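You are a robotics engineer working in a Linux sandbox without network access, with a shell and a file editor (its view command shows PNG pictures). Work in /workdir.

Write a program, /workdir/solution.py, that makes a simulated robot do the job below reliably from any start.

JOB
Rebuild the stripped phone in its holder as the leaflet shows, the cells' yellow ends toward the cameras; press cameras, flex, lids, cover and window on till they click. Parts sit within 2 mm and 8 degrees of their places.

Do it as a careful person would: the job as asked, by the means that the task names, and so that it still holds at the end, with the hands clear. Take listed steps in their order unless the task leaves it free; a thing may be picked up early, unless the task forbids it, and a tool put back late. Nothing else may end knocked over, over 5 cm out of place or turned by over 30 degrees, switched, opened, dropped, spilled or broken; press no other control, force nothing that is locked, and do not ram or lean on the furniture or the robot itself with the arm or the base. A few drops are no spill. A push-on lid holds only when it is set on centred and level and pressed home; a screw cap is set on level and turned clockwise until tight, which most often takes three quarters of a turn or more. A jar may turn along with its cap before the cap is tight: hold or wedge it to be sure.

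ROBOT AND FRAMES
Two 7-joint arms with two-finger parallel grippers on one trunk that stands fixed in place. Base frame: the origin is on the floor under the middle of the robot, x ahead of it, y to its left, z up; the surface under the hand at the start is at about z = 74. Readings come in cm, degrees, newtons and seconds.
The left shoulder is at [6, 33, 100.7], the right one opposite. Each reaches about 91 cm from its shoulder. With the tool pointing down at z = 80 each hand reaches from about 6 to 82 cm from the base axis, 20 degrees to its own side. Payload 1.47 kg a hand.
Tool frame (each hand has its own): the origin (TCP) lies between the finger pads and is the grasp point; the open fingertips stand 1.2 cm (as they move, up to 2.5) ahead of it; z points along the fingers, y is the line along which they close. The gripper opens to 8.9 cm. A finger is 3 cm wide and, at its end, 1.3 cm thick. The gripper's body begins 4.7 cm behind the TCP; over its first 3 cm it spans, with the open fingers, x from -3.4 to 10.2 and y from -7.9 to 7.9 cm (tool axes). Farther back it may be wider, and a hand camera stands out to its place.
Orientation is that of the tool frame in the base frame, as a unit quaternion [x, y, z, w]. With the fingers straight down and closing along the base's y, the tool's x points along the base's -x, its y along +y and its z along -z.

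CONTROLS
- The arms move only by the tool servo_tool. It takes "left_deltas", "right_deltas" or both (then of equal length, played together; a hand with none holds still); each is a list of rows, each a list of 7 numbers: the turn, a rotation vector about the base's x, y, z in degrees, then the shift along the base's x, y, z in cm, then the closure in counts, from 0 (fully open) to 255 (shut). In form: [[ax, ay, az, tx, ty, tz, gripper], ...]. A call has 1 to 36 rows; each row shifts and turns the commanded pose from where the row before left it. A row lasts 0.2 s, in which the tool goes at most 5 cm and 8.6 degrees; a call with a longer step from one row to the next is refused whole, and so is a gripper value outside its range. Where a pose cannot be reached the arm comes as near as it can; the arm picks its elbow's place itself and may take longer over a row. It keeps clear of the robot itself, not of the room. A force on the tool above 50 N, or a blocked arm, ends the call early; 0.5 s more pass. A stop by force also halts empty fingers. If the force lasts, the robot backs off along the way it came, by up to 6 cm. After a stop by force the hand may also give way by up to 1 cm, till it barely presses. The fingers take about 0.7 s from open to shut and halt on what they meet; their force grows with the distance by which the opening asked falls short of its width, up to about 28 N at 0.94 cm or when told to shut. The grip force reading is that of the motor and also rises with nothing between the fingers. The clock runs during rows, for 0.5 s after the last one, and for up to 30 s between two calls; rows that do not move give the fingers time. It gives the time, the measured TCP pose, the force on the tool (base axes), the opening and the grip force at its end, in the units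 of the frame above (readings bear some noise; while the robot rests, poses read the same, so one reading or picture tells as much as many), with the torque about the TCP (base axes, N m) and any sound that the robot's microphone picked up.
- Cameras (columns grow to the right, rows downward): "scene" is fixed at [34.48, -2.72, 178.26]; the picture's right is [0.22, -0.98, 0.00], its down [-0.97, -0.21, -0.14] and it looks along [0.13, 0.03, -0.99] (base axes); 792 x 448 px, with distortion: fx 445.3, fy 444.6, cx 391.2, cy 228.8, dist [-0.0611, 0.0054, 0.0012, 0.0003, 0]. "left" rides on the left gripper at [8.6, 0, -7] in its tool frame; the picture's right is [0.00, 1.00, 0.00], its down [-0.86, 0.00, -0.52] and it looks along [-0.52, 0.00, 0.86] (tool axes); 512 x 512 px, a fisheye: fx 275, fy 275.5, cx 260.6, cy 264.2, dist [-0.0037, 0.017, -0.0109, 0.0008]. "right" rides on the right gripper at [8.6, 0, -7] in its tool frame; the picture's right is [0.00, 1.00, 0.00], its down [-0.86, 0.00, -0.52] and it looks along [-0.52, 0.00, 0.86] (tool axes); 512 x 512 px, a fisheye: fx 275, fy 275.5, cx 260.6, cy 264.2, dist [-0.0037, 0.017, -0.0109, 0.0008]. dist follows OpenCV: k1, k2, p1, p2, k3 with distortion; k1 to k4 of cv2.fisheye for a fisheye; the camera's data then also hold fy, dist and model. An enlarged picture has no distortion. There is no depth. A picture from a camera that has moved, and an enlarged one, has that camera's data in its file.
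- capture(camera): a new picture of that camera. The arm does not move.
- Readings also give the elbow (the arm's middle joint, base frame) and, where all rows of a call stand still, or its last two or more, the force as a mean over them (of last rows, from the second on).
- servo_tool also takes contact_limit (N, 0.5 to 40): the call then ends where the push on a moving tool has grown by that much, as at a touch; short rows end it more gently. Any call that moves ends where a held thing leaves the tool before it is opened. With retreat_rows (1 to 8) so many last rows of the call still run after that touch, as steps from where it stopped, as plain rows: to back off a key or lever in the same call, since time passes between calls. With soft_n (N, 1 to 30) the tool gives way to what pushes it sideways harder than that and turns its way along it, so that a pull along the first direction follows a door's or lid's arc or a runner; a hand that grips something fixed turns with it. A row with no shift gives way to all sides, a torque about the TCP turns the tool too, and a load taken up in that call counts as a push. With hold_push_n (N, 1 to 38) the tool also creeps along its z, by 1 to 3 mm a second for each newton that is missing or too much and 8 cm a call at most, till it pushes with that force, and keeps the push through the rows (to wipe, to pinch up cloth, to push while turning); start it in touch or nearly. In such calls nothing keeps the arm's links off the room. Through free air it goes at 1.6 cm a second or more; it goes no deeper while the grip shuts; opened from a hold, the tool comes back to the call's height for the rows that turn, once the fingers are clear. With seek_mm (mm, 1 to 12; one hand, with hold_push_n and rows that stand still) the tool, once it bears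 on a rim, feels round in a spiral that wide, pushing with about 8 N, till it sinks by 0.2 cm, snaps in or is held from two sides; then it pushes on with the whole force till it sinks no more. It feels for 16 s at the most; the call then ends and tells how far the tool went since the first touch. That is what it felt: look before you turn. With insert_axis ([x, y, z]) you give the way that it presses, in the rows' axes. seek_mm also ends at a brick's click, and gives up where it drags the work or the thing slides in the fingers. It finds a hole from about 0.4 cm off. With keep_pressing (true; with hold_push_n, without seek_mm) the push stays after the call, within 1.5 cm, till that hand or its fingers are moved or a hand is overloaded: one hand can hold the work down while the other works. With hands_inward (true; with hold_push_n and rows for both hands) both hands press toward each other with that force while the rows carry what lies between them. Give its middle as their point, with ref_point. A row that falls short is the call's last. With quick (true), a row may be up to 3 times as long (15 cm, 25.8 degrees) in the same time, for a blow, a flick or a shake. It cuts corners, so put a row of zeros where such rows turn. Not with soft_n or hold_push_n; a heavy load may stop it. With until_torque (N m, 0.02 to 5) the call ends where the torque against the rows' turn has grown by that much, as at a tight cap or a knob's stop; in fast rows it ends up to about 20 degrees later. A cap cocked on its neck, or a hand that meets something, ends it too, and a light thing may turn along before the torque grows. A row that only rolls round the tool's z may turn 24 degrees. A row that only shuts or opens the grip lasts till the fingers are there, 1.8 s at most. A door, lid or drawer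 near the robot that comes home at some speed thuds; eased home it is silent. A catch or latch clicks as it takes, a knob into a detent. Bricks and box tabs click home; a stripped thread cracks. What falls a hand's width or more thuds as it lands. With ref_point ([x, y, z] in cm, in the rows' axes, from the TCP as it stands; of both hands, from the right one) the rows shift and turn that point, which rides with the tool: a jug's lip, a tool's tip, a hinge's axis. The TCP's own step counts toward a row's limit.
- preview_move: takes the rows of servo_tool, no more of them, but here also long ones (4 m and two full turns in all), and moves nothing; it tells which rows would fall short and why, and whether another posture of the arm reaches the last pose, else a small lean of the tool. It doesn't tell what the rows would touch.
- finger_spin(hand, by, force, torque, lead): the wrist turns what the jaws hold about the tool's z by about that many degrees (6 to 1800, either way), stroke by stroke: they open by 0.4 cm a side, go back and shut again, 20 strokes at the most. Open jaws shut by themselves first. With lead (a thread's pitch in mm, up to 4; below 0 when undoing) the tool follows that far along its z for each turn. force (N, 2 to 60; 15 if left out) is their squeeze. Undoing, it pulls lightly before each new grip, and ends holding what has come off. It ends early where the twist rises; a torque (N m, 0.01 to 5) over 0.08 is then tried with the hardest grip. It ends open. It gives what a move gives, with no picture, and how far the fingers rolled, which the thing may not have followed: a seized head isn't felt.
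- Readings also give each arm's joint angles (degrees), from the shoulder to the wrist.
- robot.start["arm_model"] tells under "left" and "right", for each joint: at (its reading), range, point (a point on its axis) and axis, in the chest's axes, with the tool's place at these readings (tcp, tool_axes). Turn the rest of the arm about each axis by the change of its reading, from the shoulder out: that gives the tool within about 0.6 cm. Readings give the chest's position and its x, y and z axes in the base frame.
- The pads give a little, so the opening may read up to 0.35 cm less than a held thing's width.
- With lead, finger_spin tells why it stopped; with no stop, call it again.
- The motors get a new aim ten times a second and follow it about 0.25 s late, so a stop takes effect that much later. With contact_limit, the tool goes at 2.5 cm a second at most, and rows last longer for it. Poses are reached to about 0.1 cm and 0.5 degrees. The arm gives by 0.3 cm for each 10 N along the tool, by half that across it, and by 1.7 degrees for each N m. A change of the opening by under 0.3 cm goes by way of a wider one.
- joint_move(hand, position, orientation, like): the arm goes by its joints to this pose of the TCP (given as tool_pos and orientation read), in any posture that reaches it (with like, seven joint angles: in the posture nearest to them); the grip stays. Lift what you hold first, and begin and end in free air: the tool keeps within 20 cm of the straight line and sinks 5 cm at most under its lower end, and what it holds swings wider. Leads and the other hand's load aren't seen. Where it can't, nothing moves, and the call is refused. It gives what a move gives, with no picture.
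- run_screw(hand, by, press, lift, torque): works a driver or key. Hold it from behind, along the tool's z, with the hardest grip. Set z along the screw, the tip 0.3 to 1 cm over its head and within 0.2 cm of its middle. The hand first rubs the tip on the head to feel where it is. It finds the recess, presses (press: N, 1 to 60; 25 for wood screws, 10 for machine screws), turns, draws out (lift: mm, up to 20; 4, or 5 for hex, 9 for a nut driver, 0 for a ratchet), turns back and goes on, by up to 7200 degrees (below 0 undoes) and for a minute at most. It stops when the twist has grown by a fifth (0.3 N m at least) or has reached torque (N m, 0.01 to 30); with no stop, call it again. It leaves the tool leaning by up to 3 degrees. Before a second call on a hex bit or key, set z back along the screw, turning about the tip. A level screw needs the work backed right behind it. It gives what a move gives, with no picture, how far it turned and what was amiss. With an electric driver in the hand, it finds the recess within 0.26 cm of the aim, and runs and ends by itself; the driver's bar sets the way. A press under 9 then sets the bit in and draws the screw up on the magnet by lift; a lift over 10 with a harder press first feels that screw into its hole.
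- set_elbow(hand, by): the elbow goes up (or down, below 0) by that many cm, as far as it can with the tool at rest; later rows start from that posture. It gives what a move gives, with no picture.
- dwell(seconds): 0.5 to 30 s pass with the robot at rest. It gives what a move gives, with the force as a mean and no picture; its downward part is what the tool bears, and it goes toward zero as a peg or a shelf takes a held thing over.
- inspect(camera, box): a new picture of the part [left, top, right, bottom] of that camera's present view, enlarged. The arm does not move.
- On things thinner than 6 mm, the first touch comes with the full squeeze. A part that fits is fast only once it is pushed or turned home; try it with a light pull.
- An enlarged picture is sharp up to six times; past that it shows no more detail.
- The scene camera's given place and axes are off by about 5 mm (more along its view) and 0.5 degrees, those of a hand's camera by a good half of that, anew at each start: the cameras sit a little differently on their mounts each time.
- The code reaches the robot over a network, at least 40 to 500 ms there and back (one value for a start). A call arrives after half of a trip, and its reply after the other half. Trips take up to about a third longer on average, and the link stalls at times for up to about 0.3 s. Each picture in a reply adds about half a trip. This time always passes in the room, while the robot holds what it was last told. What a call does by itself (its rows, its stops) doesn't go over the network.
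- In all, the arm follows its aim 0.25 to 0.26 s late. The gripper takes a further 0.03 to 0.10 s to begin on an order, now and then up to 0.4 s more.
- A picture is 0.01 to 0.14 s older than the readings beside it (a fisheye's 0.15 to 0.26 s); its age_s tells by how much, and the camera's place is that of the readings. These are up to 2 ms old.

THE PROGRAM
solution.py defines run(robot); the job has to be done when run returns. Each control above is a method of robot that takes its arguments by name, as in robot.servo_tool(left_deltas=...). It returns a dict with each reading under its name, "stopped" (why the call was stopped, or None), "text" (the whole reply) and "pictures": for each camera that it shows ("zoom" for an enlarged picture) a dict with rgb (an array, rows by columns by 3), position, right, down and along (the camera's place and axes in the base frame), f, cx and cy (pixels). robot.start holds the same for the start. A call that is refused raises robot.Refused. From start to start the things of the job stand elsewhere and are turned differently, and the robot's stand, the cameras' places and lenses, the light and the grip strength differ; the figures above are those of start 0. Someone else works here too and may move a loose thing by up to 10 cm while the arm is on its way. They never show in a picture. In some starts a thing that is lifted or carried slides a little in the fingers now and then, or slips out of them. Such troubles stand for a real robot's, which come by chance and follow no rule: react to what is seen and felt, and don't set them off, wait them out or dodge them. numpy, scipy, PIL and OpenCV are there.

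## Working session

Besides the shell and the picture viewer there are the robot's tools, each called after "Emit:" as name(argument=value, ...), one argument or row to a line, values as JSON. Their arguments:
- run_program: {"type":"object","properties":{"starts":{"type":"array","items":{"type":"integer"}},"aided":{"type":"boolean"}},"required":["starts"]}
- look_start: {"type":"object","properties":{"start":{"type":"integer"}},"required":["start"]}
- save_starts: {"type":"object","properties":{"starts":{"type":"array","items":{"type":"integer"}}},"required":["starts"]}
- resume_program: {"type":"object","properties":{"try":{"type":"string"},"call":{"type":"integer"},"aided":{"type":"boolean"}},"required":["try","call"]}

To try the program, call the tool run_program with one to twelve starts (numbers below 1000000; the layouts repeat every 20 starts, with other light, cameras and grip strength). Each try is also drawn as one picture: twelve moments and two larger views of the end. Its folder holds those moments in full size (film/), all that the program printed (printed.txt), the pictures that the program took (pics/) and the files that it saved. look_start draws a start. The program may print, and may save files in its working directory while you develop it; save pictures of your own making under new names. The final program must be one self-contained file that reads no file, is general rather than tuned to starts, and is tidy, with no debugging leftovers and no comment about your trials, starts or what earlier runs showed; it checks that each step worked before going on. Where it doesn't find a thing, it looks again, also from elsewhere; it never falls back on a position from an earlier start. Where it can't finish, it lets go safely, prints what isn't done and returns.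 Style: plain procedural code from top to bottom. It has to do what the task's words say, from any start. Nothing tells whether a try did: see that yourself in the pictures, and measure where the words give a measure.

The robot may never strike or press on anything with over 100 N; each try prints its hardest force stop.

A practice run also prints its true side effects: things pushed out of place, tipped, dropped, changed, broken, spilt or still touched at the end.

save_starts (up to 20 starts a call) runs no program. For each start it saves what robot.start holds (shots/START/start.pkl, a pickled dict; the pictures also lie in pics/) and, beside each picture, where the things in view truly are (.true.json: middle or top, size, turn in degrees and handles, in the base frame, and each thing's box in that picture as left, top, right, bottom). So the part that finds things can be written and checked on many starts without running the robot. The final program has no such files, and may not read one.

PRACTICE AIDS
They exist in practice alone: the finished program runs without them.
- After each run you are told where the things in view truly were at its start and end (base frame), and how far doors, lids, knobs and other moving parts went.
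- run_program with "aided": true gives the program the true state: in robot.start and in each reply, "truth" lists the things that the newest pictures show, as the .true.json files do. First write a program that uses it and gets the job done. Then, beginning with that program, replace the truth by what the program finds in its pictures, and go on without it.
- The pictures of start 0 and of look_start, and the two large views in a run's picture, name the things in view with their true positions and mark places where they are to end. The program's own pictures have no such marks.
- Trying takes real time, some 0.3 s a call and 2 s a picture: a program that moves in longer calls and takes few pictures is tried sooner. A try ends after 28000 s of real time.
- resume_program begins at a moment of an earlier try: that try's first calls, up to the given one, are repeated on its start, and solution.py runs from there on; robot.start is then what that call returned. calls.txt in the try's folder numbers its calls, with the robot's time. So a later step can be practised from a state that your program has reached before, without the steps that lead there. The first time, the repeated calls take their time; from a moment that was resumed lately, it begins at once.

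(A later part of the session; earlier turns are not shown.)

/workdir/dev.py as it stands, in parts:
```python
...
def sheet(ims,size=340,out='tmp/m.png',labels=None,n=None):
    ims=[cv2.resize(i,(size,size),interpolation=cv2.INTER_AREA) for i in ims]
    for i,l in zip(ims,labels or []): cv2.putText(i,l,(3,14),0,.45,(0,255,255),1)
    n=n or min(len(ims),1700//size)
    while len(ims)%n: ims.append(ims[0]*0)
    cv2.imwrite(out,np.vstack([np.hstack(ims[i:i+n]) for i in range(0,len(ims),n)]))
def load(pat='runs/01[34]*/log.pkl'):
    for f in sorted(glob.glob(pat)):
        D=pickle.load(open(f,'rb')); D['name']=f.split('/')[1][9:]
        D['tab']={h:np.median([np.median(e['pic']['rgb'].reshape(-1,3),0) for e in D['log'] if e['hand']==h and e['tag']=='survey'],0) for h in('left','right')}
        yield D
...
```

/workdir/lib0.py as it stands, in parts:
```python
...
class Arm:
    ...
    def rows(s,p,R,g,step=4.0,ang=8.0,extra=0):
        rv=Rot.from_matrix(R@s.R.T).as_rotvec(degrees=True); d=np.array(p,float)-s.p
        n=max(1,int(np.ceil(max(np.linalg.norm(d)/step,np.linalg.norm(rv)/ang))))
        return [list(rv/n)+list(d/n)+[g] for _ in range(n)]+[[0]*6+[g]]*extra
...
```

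```bash
cd /workdir && export OMP_NUM_THREADS=1 && cat > rp.py <<'E'
# replay a run with hooks:  exec(open('rp.py').read()); rp(dir, own=True, hooks=...)
import sys,os
def rp(d,own=True,upto=None,setup=None):
    G={}
    exec(compile(open(d+'/solution.py' if own else '/workdir/solution.py').read(),'solution.py','exec'),G)
    G['VIEWS']=[]
    f=G['picture_of']
    def pic(job,hand,box):
        v=f(job,hand,box); G['JOB']=job; G['VIEWS'].append((len(G['_T'].log),dict(v,rgb=v['rgb'].clip(0,255).astype('u1'),aim=hand['aim'].copy(),name=hand['name'],filled=list(job['filled'])))); return v
    G['picture_of']=pic
    if setup: setup(G)
    G['main'](None,d,upto)
    G['V']={n:v for n,v in G['VIEWS']}
    return G
E
cat > t20.py <<'E'
exec(open('rp.py').read())
import pickle
G=rp('runs/016_start8')
J=G['JOB']
pickle.dump(dict(V=G['V'],holder=J['holder'],log=[dict(e,r={k:v for k,v in e['r'].items() if k!='pictures'}) for e in G['_T'].log]),open('tmp/v16.pkl','wb'))
E
time python3 t20.py; cat > t21.py <<'E'
exec(open('dev.py').read())
D=pickle.load(open('tmp/v16.pkl','rb')); V=D['V']; L=D['log']; tab=D['holder'][2,3]-2.6; print(tab)
for name,a,b in (('cell',62,69),('cell',98,105),('front camera',134,141),('earpiece',172,178),('usb',336,343),('motor',461,467),('motor',473,480),('loud',498,505),('flex',668,674),('lid',782,788)):
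    s=name
    for n in range(a+1,b+1):
        e=L[n-1]
        if e['name']=='servo_tool':
            h=[k for k in e['kw'] if 'deltas' in k][0]; rows=np.array(e['kw'][h]); h=h[:-7]
            s+=' | dz %.2f read %.2f w %.2f'%(rows[:,5].sum(),e['r'][h+'_tool_pos'][2]-tab,e['r'][h+'_width'])+(' STOP' if e['r']['stopped'] else '')
        elif n in V: s+=' [aim %.2f view %.2f]'%(V[n]['aim'][2,3]-tab,V[n]['hand'][2,3]-tab)
    print(s)
ns=[176,184,465,473,503,505,672,680,786,141,343,69]
ns=[min(V,key=lambda k:abs(k-n)) for n in ns]
sheet([V[n]['rgb'][::-1,::-1,::-1] for n in ns],400,labels=[str(n) for n in ns])
E
python3 t21.py
```

```text
ent call last):
  File "solution.py", line 1325, in main
    extra = [l.replace('the force on the tool changed by as much as was asked; the commanded pose now lies on the row\'s line, as far along as the tool got', 'TOUCH').replace(' (right hand)', '').replace(' (left hand)', '') for l in extra]
    ^^^^^
  File "solution.py", line 1260, in run
    install(job, seat)
    ~~~~~~~^^^^^^^^^^^
  File "solution.py", line 1235, in install
    travel(job, plan["hand"], at_height(plan["take"]["point"], travel_height(job)))
                ~~~~^^^^^^^^
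TypeError: 'NoneType' object is not subscriptable

74.01922972950513
cell | dz -3.41 read 4.11 w 3.35 | dz -1.20 read 2.99 w 3.35 [aim 2.99 view 2.99] | dz -0.28 read 2.59 w 3.35 | dz 0.00 read 2.59 w 2.40 [aim 2.71 view 2.61]
cell | dz -3.69 read 3.93 w 6.31 | dz -1.20 read 2.60 w 6.31 [aim 2.71 view 2.62] | dz -0.27 read 2.54 w 6.31 | dz 0.00 read 2.59 w 5.40 [aim 2.44 view 2.49]
front camera | dz -3.30 read 4.26 w 1.80 | dz -1.20 read 3.11 w 1.80 [aim 3.10 view 3.13] | dz -0.38 read 2.69 w 1.80 | dz 0.00 read 2.74 w 0.91 [aim 2.72 view 2.74]
earpiece | dz -3.30 read 4.50 w 1.75 | dz -1.20 read 3.10 w 1.75 [aim 3.10 view 3.09] | dz -0.35 read 2.72 w 1.75 | dz 0.00 read 2.88 w 0.00
usb | dz -3.23 read 4.29 w 1.87 | dz -1.20 read 3.09 w 1.87 [aim 3.17 view 3.14] | dz -0.41 read 2.88 w 1.87 | dz 0.00 read 2.90 w 0.98 [aim 2.76 view 2.85]
motor | dz -3.23 read 4.31 w 1.98 | dz -1.20 read 3.09 w 1.98 [aim 3.17 view 3.11] | dz -0.35 read 2.79 w 1.98 | dz 0.00 read 3.01 w 0.16
motor | dz -3.25 read 4.48 w 2.00 | dz -1.20 read 3.17 w 2.00 [aim 3.15 view 3.14] | dz -0.38 read 2.77 w 2.00 | dz 0.00 read 2.78 w 1.08 [aim 2.77 view 2.78]
loud | dz -3.21 read 4.28 w 2.30 | dz -1.20 read 3.21 w 2.30 [aim 3.19 view 3.19] | dz -0.40 read 2.81 w 2.30 | dz 0.00 read 2.84 w 1.43 [aim 2.79 view 2.90]
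flex | dz -3.18 read 4.29 w 1.93 | dz -1.20 read 3.15 w 1.93 [aim 3.22 view 3.08] | dz -0.24 read 2.91 w 1.93 | dz 0.00 read 2.91 w 0.01
lid | dz -3.23 read 4.52 w 3.11 | dz -1.20 read 3.24 w 3.11 [aim 3.17 view 3.17] | dz -0.42 read 2.66 w 3.11 | dz 0.00 read 2.93 w 1.33 STOP
real	1m13.148s
user	0m55.174s
sys	0m14.176s
```

View /workdir/tmp/m.png

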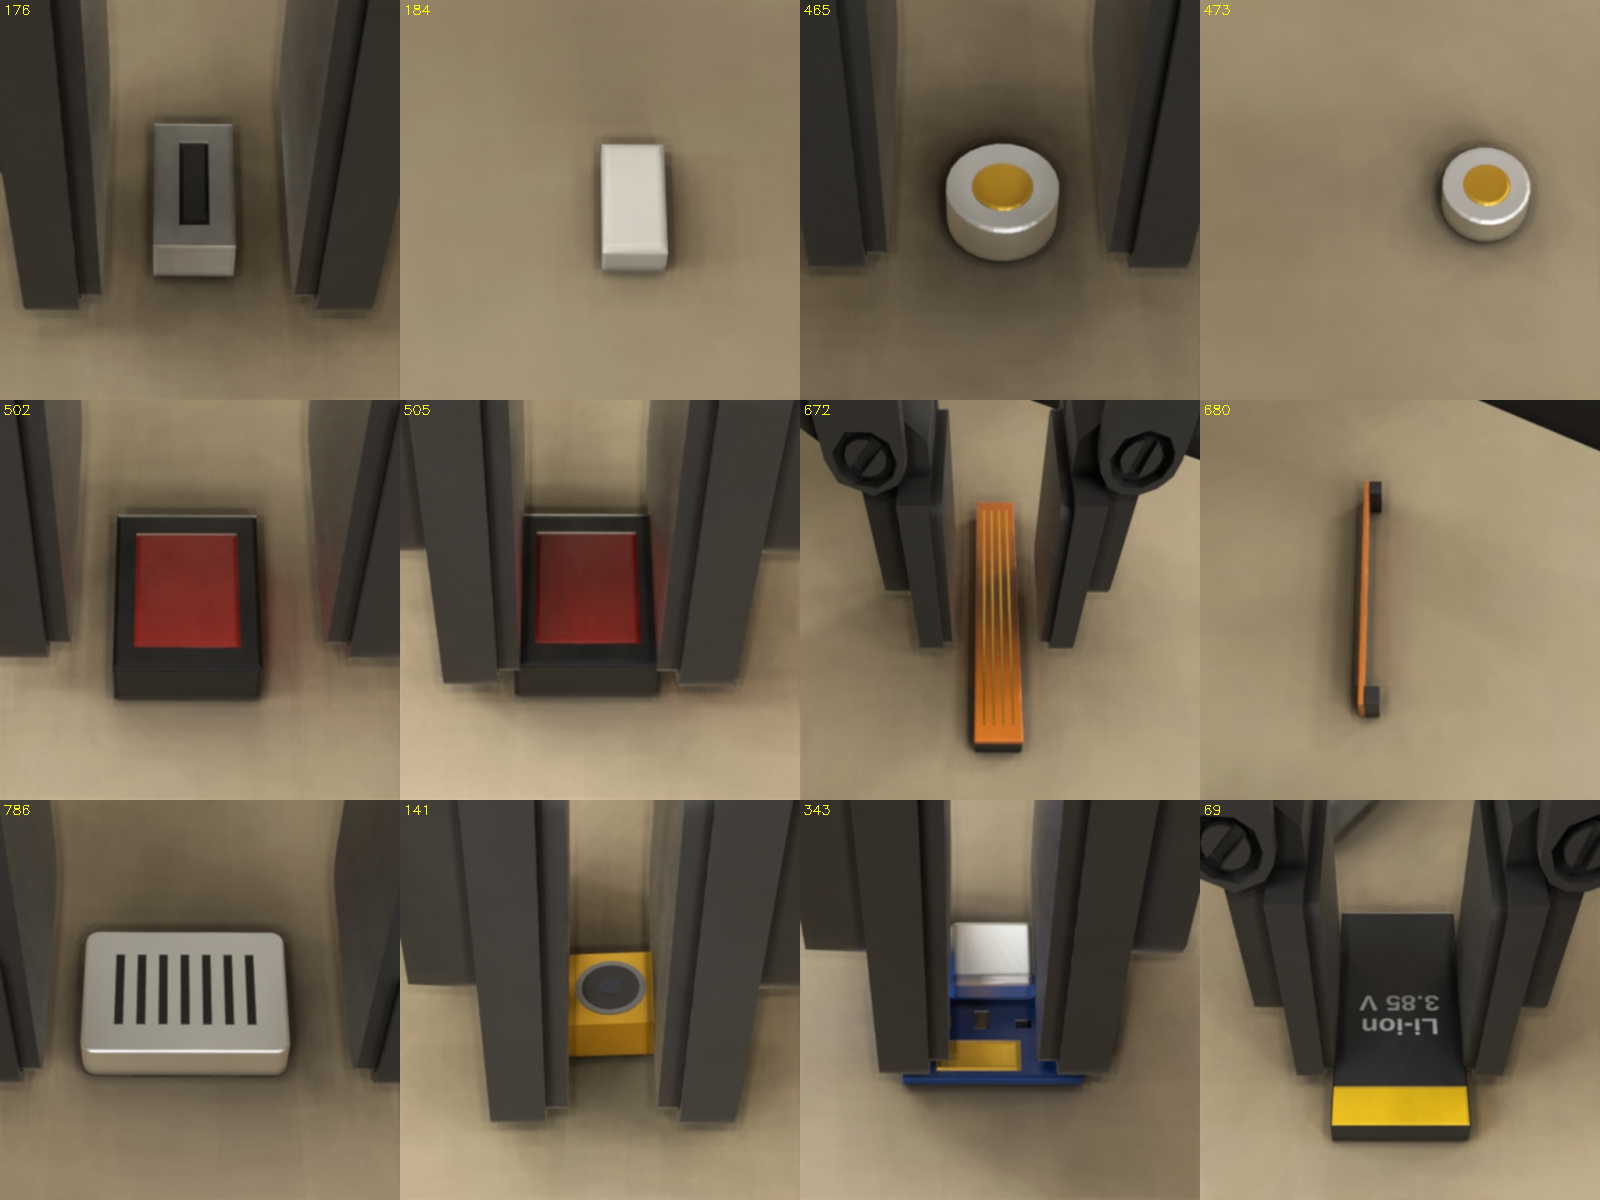

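```bash
cd /workdir && ls -la . src runs && cat build.sh
```

```text
.:
total 292
drwxr-xr-x  9 agent agent  4096 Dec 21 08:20 .
drwxr-xr-x 22 root  root   4096 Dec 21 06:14 ..
drwxr-xr-x  2 agent agent  4096 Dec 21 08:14 __pycache__
-rw-r--r--  1 agent agent  1040 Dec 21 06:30 an4.py
-rw-r--r--  1 agent agent   865 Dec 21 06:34 an5.py
-rw-r--r--  1 agent agent  6602 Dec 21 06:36 ba.py
-rwxr-xr-x  1 agent agent   353 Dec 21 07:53 build.sh
-rw-r--r--  1 agent agent  1967 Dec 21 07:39 dev.py
-rw-r--r--  1 agent agent   933 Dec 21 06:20 ex1.py
-rw-r--r--  1 agent agent  1170 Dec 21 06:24 ex2.py
-rw-r--r--  1 agent agent  1618 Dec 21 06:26 ex3.py
-rw-r--r--  1 agent agent   994 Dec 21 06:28 ex4.py
-rw-r--r--  1 agent agent  1472 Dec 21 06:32 ex5.py
-rw-r--r--  1 agent agent  2048 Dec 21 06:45 ex6.py
-rw-r--r--  1 agent agent  3710 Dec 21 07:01 ex7.py
-rw-r--r--  1 agent agent   607 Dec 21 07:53 exp1.py
-rw-r--r--  1 agent agent  1758 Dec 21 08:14 exp2.py
-rw-r--r--  1 agent agent  2360 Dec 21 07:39 gba.py
-rw-r--r--  1 agent agent  3511 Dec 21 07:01 layouts.py
-rw-r--r--  1 agent agent  3553 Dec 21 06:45 lib0.py
-rw-r--r--  1 agent agent   611 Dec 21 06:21 mont.py
drwxr-xr-x  2 agent agent  4096 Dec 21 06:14 pics
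-rw-r--r--  1 agent agent   299 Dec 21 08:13 replay.py
-rw-r--r--  1 agent agent  1337 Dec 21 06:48 rough.py
-rw-r--r--  1 agent agent   652 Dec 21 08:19 rp.py
drwxr-xr-x 34 agent agent  4096 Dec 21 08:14 runs
drwxr-xr-x 22 agent agent  4096 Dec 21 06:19 shots
-rw-r--r--  1 agent agent   741 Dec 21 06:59 show.py
-rw-r--r--  1 agent agent 67342 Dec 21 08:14 solution.py
drwxr-xr-x  2 agent agent  4096 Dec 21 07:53 src
drwxr-xr-x  3 agent agent  4096 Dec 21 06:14 start0
-rw-r--r--  1 agent agent   274 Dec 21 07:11 t1.py
-rw-r--r--  1 agent agent  1264 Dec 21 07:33 t10.py
-rw-r--r--  1 agent agent   683 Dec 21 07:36 t11.py
-rw-r--r--  1 agent agent   703 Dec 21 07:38 t12.py
-rw-r--r--  1 agent agent  1089 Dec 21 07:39 t13.py
-rw-r--r--  1 agent agent  1063 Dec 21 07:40 t14.py
-rw-r--r--  1 agent agent  1154 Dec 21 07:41 t15.py
-rw-r--r--  1 agent agent  1737 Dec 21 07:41 t16.py
-rw-r--r--  1 agent agent  1337 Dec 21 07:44 t17.py
-rw-r--r--  1 agent agent   882 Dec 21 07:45 t18.py
-rw-r--r--  1 agent agent   557 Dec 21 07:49 t19.py
-rw-r--r--  1 agent agent  1959 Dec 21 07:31 t2.py
-rw-r--r--  1 agent agent   234 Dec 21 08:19 t20.py
-rw-r--r--  1 agent agent   946 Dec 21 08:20 t21.py
-rw-r--r--  1 agent agent   709 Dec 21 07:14 t3.py
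-rw-r--r--  1 agent agent   565 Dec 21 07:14 t4.py
-rw-r--r--  1 agent agent  3300 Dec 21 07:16 t5.py
-rw-r--r--  1 agent agent  1273 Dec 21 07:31 t6.py
-rw-r--r--  1 agent agent  1044 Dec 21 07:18 t7.py
-rw-r--r--  1 agent agent   646 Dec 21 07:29 t8.py
-rw-r--r--  1 agent agent   772 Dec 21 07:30 t9.py
-rw-r--r--  1 agent agent  3372 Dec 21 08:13 tape.py
drwxr-xr-x  2 agent agent  4096 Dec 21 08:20 tmp
-rw-r--r--  1 agent agent  1215 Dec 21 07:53 traces.py

runs:
total 136
drwxr-xr-x 34 agent agent 4096 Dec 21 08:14 .
drwxr-xr-x  9 agent agent 4096 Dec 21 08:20 ..
drwxr-xr-x  3 agent agent 4096 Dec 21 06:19 002_start6
drwxr-xr-x  4 agent agent 4096 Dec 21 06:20 003_start0
drwxr-xr-x  4 agent agent 4096 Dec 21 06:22 004_start0
drwxr-xr-x  4 agent agent 4096 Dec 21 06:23 005_start0
drwxr-xr-x  4 agent agent 4096 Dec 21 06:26 006_start0
drwxr-xr-x  4 agent agent 4096 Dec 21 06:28 007_start0
drwxr-xr-x  4 agent agent 4096 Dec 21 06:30 008_start0
drwxr-xr-x  4 agent agent 4096 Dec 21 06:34 009_start0
drwxr-xr-x  4 agent agent 4096 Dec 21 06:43 010_start4
drwxr-xr-x  4 agent agent 4096 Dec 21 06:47 011_start4
drwxr-xr-x  4 agent agent 4096 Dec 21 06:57 012_start20
drwxr-xr-x  4 agent agent 4096 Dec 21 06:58 012_start22
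drwxr-xr-x  4 agent agent 4096 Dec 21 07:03 013_start20
drwxr-xr-x  4 agent agent 4096 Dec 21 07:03 013_start21
drwxr-xr-x  4 agent agent 4096 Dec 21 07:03 013_start23
drwxr-xr-x  4 agent agent 4096 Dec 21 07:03 013_start26
drwxr-xr-x  4 agent agent 4096 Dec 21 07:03 013_start27
drwxr-xr-x  4 agent agent 4096 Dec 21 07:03 013_start29
drwxr-xr-x  4 agent agent 4096 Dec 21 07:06 014_start30
drwxr-xr-x  4 agent agent 4096 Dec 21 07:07 014_start31
drwxr-xr-x  4 agent agent 4096 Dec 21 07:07 014_start32
drwxr-xr-x  4 agent agent 4096 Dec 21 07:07 014_start33
drwxr-xr-x  4 agent agent 4096 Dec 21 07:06 014_start34
drwxr-xr-x  4 agent agent 4096 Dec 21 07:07 014_start35
drwxr-xr-x  4 agent agent 4096 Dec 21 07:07 014_start36
drwxr-xr-x  4 agent agent 4096 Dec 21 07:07 014_start37
drwxr-xr-x  4 agent agent 4096 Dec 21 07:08 014_start38
drwxr-xr-x  4 agent agent 4096 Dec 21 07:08 014_start39
drwxr-xr-x  4 agent agent 4096 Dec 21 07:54 015_start5
drwxr-xr-x  4 agent agent 4096 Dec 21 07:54 015_start8
drwxr-xr-x  4 agent agent 4096 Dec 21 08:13 016_start8
drwxr-xr-x  4 agent agent 4096 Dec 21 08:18 017_start8

src:
total 80
drwxr-xr-x 2 agent agent  4096 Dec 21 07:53 .
drwxr-xr-x 9 agent agent  4096 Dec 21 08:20 ..
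-rw-r--r-- 1 agent agent   601 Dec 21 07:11 a_head.py
-rw-r--r-- 1 agent agent  5891 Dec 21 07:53 b_shapes.py
-rw-r--r-- 1 agent agent  8099 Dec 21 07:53 c_geometry.py
-rw-r--r-- 1 agent agent  4839 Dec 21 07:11 d_fit.py
-rw-r--r-- 1 agent agent  9889 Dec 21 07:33 e_search.py
-rw-r--r-- 1 agent agent  8153 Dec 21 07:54 f_arm.py
-rw-r--r-- 1 agent agent 11935 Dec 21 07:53 g_look.py
-rw-r--r-- 1 agent agent 11590 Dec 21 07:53 h_handle.py
#!/bin/bash
# build.sh            -> final program
# build.sh dev [x.py] -> with tape, overrides and traces
cd /workdir
if [ "$1" = dev ]; then shift; cat src/*.py "$@" tape.py traces.py > solution.py; [ -n "$RESUME" ] && echo "RESUME = $RESUME" >> solution.py; else cat src/*.py > solution.py; fi
python3 -m py_compile solution.py && wc -l solution.py
```

```bash
cd /workdir && cat src/a_head.py src/b_shapes.py src/c_geometry.py
```

```text
"""Rebuild the stripped phone in its holder.

The hand cameras find the holder and the parts by matching shape models to the pictures. Each part
is gripped by its upper edge, lined up with its seat in pictures that show both, set down, pressed
where the job asks for it, and looked at again before the next one is fetched.

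Lengths are in cm and angles in degrees. A pose is a 4 x 4 matrix. The phone's own frame has its
origin in the middle of its floor, x toward the cameras and z up.
"""
import cv2
import numpy as np
from scipy import ndimage, sparse
from scipy.spatial.transform import Rotation

# ---------------------------------------------------------------------------------------------
# What the things look like
# ---------------------------------------------------------------------------------------------

# A shape is a list of blocks: (x, y, length, width, corner radius, foot, top, colour). A block
# whose foot is at its top is a print. The first block is the body.
SHAPES = {
    "cell": [
        (0, 0, 5.4, 2.4, 0, 0.02, 0.55, "black"),
        (2.295, 0, 0.8, 2.4, 0, 0.55, 0.55, "yellow")],
    "front camera": [
        (0, 0, 0.9, 0.9, 0, 0.03, 0.5, "gold"),
        (0, 0, 0.68, 0.68, 0.34, 0.5, 0.5, "ring"),
        (0, 0, 0.556, 0.556, 0.278, 0.5, 0.5, "glass"),
        (0, 0, 0.2, 0.2, 0.1, 0.5, 0.5, "lens")],
    "earpiece": [
        (0, 0, 0.8, 1.6, 0, 0.025, 0.5, "white"),
        (0, 0, 0.3, 1.1, 0, 0.5, 0.5, "black")],
    "usb board": [
        (0, 0, 1.9, 1.9, 0, 0, 0.15, "blue"),
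        (0.65, -0.15, 0.4, 0.9, 0, 0.15, 0.15, "gold"),
        (-0.5, 0, 0.88, 0.98, 0.12, 0.15, 0.5, "silver")],
    "main board": [
        (0, 0, 2.6, 3.2, 0, 0, 0.15, "green"),
        (-1.0, 0.95, 0.4, 0.9, 0, 0.15, 0.15, "gold"),
        (0.2, -0.3, 1.38, 1.88, 0, 0.15, 0.545, "silver"),
        (0.2, -0.3, 1.2, 1.7, 0, 0.545, 0.545, "green"),
        (0.2, -0.05, 0.9, 0.9, 0, 0.545, 0.545, "black"),
        (0.2, -0.83, 0.7, 0.4, 0, 0.545, 0.545, "black")],
    "zoom camera": [
        (0, 0, 1.2, 1.2, 0, 0.03, 0.7, "silver"),
        (0, 0, 0.91, 0.91, 0.455, 0.7, 0.7, "ring"),
        (0, 0, 0.744, 0.744, 0.372, 0.7, 0.7, "glass"),
        (0, 0, 0.27, 0.27, 0.135, 0.7, 0.7, "lens")],
    "wide camera": [
        (0, 0, 1.5, 1.5, 0, 0, 0.7, "black"),
        (0, 0, 1.136, 1.136, 0.568, 0.7, 0.7, "ring"),
        (0, 0, 0.93, 0.93, 0.465, 0.7, 0.7, "glass"),
        (0, 0, 0.34, 0.34, 0.17, 0.7, 0.7, "lens")],
    "motor": [
        (0, 0, 1.1, 1.1, 0.55, 0.035, 0.5, "silver"),
        (0, 0, 0.6, 0.6, 0.3, 0.5, 0.5, "gold")],
    "loudspeaker": [
        (0, 0, 1.9, 1.4, 0, 0, 0.5, "black"),
        (0, 0, 1.41, 1.0, 0, 0.5, 0.5, "red")],
    "flex": [
        (0, 0, 7.4, 1.0, 0, 0.5, 0.55, "orange")],
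    "speaker lid": [
        (0, 0, 2.2, 1.7, 0.12, 0, 0.4, "silver"),
        *[(0.239 * k, 0, 0.097, 0.995, 0, 0.4, 0.4, "black") for k in range(-3, 4)]],
    "copper lid": [
        (0, 0, 1.7, 2.2, 0.12, 0.015, 0.45, "copper")],
    "cover": [
        (0, 0, 12.8, 5.9, 0.55, 0.03, 0.95, "teal"),
        (4.44, 1.81, 3.39, 1.68, 0, 0.95, 0.95, None)],
    "window": [
        (0, 0, 3.76, 2.08, 0.4, 0, 0.4, "black"),
        *[(x, 0, d, d, d / 2, 0.4, 0.4, colour) for x in (-0.85, 0.85)
          for d, colour in ((1.196, "ring"), (0.978, "glass"), (0.36, "lens"))]],
    "holder": [
        (0, 0, 16.0, 9.6, 0.1, -2.6, -1.55, "grey"),
        *[(x, 0, 1.05, 3.37, 0, -1.55, -0.2, "black") for x in (-6.97, 6.97)],
        (0, 0, 12.79, 5.89, 0.53, -0.15, 0, "grey"),
        *[(x, y, 0.526, 0.526, 0.263, -0.125, -0.12, "silver") for x in (-7, 7) for y in (-1, 1)]],
    "rest": [
        (0, 0, 5.0, 16.0, 0, 0, 0.4, "sky")],
}

# The shades of each colour, from shadow to glare, in a picture balanced on the table's colour.
TABLE_COLOUR = np.array([165.0, 150.0, 120.0])
COLOURS = {
    "black": ((35, 34, 32), (105, 105, 103)),
    "glass": ((30, 29, 27), (200, 198, 188)),
    "lens": ((45, 53, 92), (65, 75, 117), (130, 134, 152), (200, 200, 203)),
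    "ring": ((80, 79, 75), (225, 226, 222)),
    "grey": ((90, 95, 100), (200, 200, 205)),
    "silver": ((155, 152, 142), (255, 255, 250)),
    "white": ((185, 182, 170), (255, 252, 238)),
    "yellow": ((195, 160, 40), (216, 181, 45), (240, 215, 115)),
    "gold": ((150, 112, 30), (215, 172, 55), (230, 220, 120), (235, 237, 195)),
    "copper": ((155, 100, 55), (218, 160, 98), (225, 212, 158)),
    "orange": ((180, 100, 36), (220, 123, 43), (210, 155, 115)),
    "red": ((150, 45, 38), (200, 63, 54), (205, 110, 104)),
    "green": ((42, 90, 52), (55, 120, 68), (112, 143, 113)),
    "blue": ((40, 68, 125), (52, 86, 155), (100, 118, 160)),
    "teal": ((42, 108, 104), (62, 155, 150), (110, 170, 165)),
    "sky": ((65, 115, 165), (100, 155, 210)),
    "table": ((115, 104, 83), (205, 187, 150)),
}

# Pockets in the phone's floor: x, y, length, width. Their walls have a lead-in.
POCKETS = {
    "left cell": (-0.95, 1.375, 5.46, 2.46),
    "right cell": (-0.95, -1.375, 5.46, 2.46),
    "front camera": (5.55, -2.05, 0.96, 0.96),
    "earpiece": (5.6, -0.2, 0.86, 1.66),
    "usb board": (-5.05, 0.15, 1.96, 1.96),
    "main board": (3.45, -0.95, 2.66, 3.26),
    "zoom camera": (3.55, 1.82, 1.26, 1.26),
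    "wide camera": (5.25, 1.82, 1.56, 1.56),
    "motor": (-5.2, 2.0, 1.16, 1.16),
    "loudspeaker": (-5.05, -1.85, 1.96, 1.46),
}
WALL_UPRIGHT, WALL_TOP, WALL_LEAD = 0.137, 0.212, 0.12
FLOOR_HEIGHT = 2.6      # of the phone's floor over the table

# The leaflet's steps in their order: the part, and where its foot is to be.
SEATS = {
    "left cell": ("cell", (-0.95, 1.375, 0)),
    "right cell": ("cell", (-0.95, -1.375, 0)),
    **{name: (name, (*POCKETS[name][:2], 0)) for name in (
        "front camera", "earpiece", "usb board", "main board", "zoom camera", "wide camera", "motor", "loudspeaker")},
    "flex": ("flex", (-0.975, 0, 0.15)),
    "speaker lid": ("speaker lid", (-5.05, -1.85, 0.2)),
    "copper lid": ("copper lid", (3.65, -1.25, 0.15)),
    "cover": ("cover", (0, 0, 0)),
    "window": ("window", (4.42, 1.82, 0.95)),
}
CLICKING = ("front camera", "zoom camera", "wide camera", "flex", "speaker lid", "copper lid", "cover", "window")

# Beside the holder's shape, the fingers must clear the pockets' walls and the tabs that fix it.
FIXTURES = [(0, 0, 12.8, 5.9, 0, 0, WALL_TOP, None), (0, 0, 2.4, 14.4, 0, -2.6, -2.3, None),
            (0, 0, 0.9, 12.9, 0, -2.6, -1.9, None)]

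UP = np.array([0.0, 0.0, 1.0])
NONE = np.zeros(3)


# ---------------------------------------------------------------------------------------------
# Geometry
# ---------------------------------------------------------------------------------------------

def turn(vector):
    """The rotation matrix of a rotation vector in degrees."""
    return Rotation.from_rotvec(np.asarray(vector, float), degrees=True).as_matrix()


def turn_of(matrix):
    return Rotation.from_matrix(matrix[:3, :3]).as_rotvec(degrees=True)


def pose_at(place, yaw=0.0, axes=None):
    pose = np.eye(4)
    pose[:3, :3] = turn(UP * yaw) if axes is None else axes
    pose[:3, 3] = place
    return pose


def shifted(pose, by):
    return pose_at(pose[:3, 3] + by, axes=pose[:3, :3])


def inverse(pose):
    return np.linalg.inv(pose)


def apply(pose, points):
    return np.asarray(points, float) @ pose[:3, :3].T + pose[:3, 3]


def yaw_of(pose):
    return np.degrees(np.arctan2(pose[1, 0] - pose[0, 1], pose[0, 0] + pose[1, 1]))


def tilt_of(pose):
    return np.degrees(np.arccos(np.clip(pose[2, 2], -1, 1)))


def wrap(angle, period=360.0):
    return (angle + period / 2) % period - period / 2


def unit(vectors):
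    return vectors / (np.linalg.norm(vectors, axis=-1, keepdims=True) + 1e-12)


def outline(length, width, radius, step):
    """Points round a rectangle with rounded corners, each with its outward normal."""
    for k in range(4):
        out = turn(UP * 90 * k)[:, 0]
        along = np.cross(UP, out)
        reach, run = (length / 2, width / 2 - radius) if k % 2 == 0 else (width / 2, length / 2 - radius)
        count = int(round(2 * run / step))
        for i in range(count):
            yield out * reach + along * run * ((2 * i + 1) / count - 1), out
        count = int(round(radius * np.pi / 2 / step))
        for i in range(count):
            normal = turn(UP * 90 * (i + 0.5) / count) @ out
            yield out * (reach - radius) + along * run + normal * radius, normal


def depth_in(block, points):
    """How far each point lies inside the block's outline; below zero outside it."""
    x, y, length, width, radius = block[:5]
    over = np.abs(np.asarray(points)[..., :2] - (x, y)) - (length / 2 - radius, width / 2 - radius)
    return radius - np.linalg.norm(np.maximum(over, 0), axis=-1) - np.minimum(over.max(-1), 0)


def edges_of(blocks, step):
    """Samples of a shape's edges, as an array [sample, field, xyz]. The fields: the point, its
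    tangent, its outward normal, a face that must look toward the camera for the edge to show, one
    that must look away, and the change of colour outward where that is known."""
    rows = []
    for index, (x, y, length, width, radius, foot, top, colour) in enumerate(blocks):
        middle = np.array([x, y, 0.0])
        for point, out in outline(length, width, radius, min(step, max(length, width) / 3)):
            point, along = point + middle, np.cross(UP, out)
            under = [b for b in blocks[:index] if depth_in(b, point + 0.02 * out) > 0]
            change = NONE
            if foot == top and not under:
                continue
            if foot == top and colour and {colour, under[-1][7]} & {"black", "glass", "green", "blue"}:
                change = unit(np.subtract(COLOURS[under[-1][7]][0], COLOURS[colour][0]))
            rows.append([point + UP * top, along, out, UP, NONE, change])
            if top - foot > 0.2:
                rows.append([point + UP * foot, along, out, out, NONE, NONE])
        if top - foot > 0.2 and radius == 0:
            for sx, sy in ((1, 1), (1, -1), (-1, 1), (-1, -1)):
                a, b = np.array([sx, 0.0, 0.0]), np.array([0.0, sy, 0.0])
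                corner = middle + a * length / 2 + b * width / 2
                for z in np.arange(foot + step / 2, top, step):
                    rows.append([corner + UP * z, UP, b, a, b, NONE])
                    rows.append([corner + UP * z, UP, a, b, a, NONE])
    return np.array(rows)


def wall_edges(pocket):
    """Where the dark walls of an empty pocket meet its bright floor, seen from any side."""
    x, y, length, width = pocket
    darker = -unit(np.ones(3))
    rows = []
    for point, out in outline(length, width, 0, 0.2):
        along = np.cross(UP, out)
        if abs(point @ along) > abs(along @ (length, width, 0)) / 2 - 0.15:
            continue
        point = point + (x, y, 0)
        lead = UP * WALL_LEAD - out * (WALL_TOP - WALL_UPRIGHT)
        rows.append([point, along, out, -out, NONE, darker])
        rows.append([point + UP * WALL_UPRIGHT, along, out, lead, -out, darker])
        rows.append([point + UP * WALL_TOP + out * WALL_LEAD, along, out, UP, lead, darker])
    return np.array(rows)


def moved_edges(edges, pose):
    edges = edges.copy()
    edges[:, :5] = edges[:, :5] @ pose[:3, :3].T
    edges[:, 0] += pose[:3, 3]
    return edges


def solids_of(blocks, pose, grow=0.0):
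    """The blocks that have a height, as boxes: each a pose and half sizes."""
    return [(pose @ pose_at((x, y, (foot + top) / 2)),
             np.array([length - 0.6 * radius, width - 0.6 * radius, top - foot]) / 2 + grow)
            for x, y, length, width, radius, foot, top, _ in blocks if top > foot]


def passage(solid, points, rays):
    """Where the ray from each point enters the box and where it leaves, in lengths of the ray."""
    pose, half = solid
    start, rays = (points - pose[:3, 3]) @ pose[:3, :3], rays @ pose[:3, :3] + 1e-9
    low, high = (-half - start) / rays, (half - start) / rays
    return np.minimum(low, high).max(-1), np.maximum(low, high).min(-1)


def hidden(points, eye, solids):
    """Which of the points lie behind one of the boxes as seen from the eye."""
    behind = np.zeros(len(points), bool)
    for solid in solids:
        enter, leave = passage(solid, points, eye - points)
        behind |= np.maximum(enter, 0) < leave
    return behind


def top_under(points, solids, table):
    """The height of the highest box, or else of the table, at all the points together."""
    points = points * (1, 1, 0)
    middle = points.mean(0)
    spread_, top = np.linalg.norm(points - middle, axis=1).max(), table
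    for pose, half in solids:
        if np.linalg.norm(pose[:2, 3] - middle[:2]) < spread_ + np.linalg.norm(half):
            enter, leave = passage((pose, half), points, UP)
            top = leave[enter < leave].max(initial=top)
    return top


def grid(xs, ys):
    return np.array([(x, y, 0.0) for x in xs for y in ys])


def spots_of(blocks, size):
    """Points well inside the patches of a shape's upper side, and the colour of each."""
    points, colours = [], []
    for index, block in enumerate(blocks):
        x, y, length, width, _, _, top, colour = block
        share = np.linspace(-0.5, 0.5, 25)
        grid = np.array([(x + a * length, y + b * width, top) for a in share for b in share])
        room = np.min([depth_in(block, grid)] + [-depth_in(b, grid) for b in blocks[index + 1:]], axis=0)
        grid = grid[room >= min(0.75 * room.max(), size / 12)]
        if colour is None or room.max() < 0.045 or colour == "ring":
            continue
        chosen = [grid[0]]
        while len(chosen) < 20:
            gaps = np.linalg.norm(grid[:, None] - chosen, axis=2).min(1)
            if gaps.max() < size / 10:
                break
            chosen.append(grid[gaps.argmax()])
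        points += chosen
        colours += [list(COLOURS).index(colour)] * len(chosen)
    return np.array(points), np.array(colours)


def model_of(blocks):
    size = min(np.sqrt(blocks[0][2] * blocks[0][3]), 5.0)
    points, colours = spots_of(blocks, size)
    return dict(blocks=blocks, size=size, radius=np.hypot(*blocks[0][2:4]) / 2,
                height=max(b[6] for b in blocks), edges=edges_of(blocks, min(size / 10, 0.3)),
                spots=points, colours=colours)


MODELS = {name: model_of(blocks) for name, blocks in SHAPES.items()}
WALLS = {seat: wall_edges(pocket) for seat, pocket in POCKETS.items()}
FLOOR_EDGES = edges_of(SHAPES["holder"][3:], 0.15)
MODELS["holder"]["edges"] = np.concatenate([MODELS["holder"]["edges"], *WALLS.values()])
```

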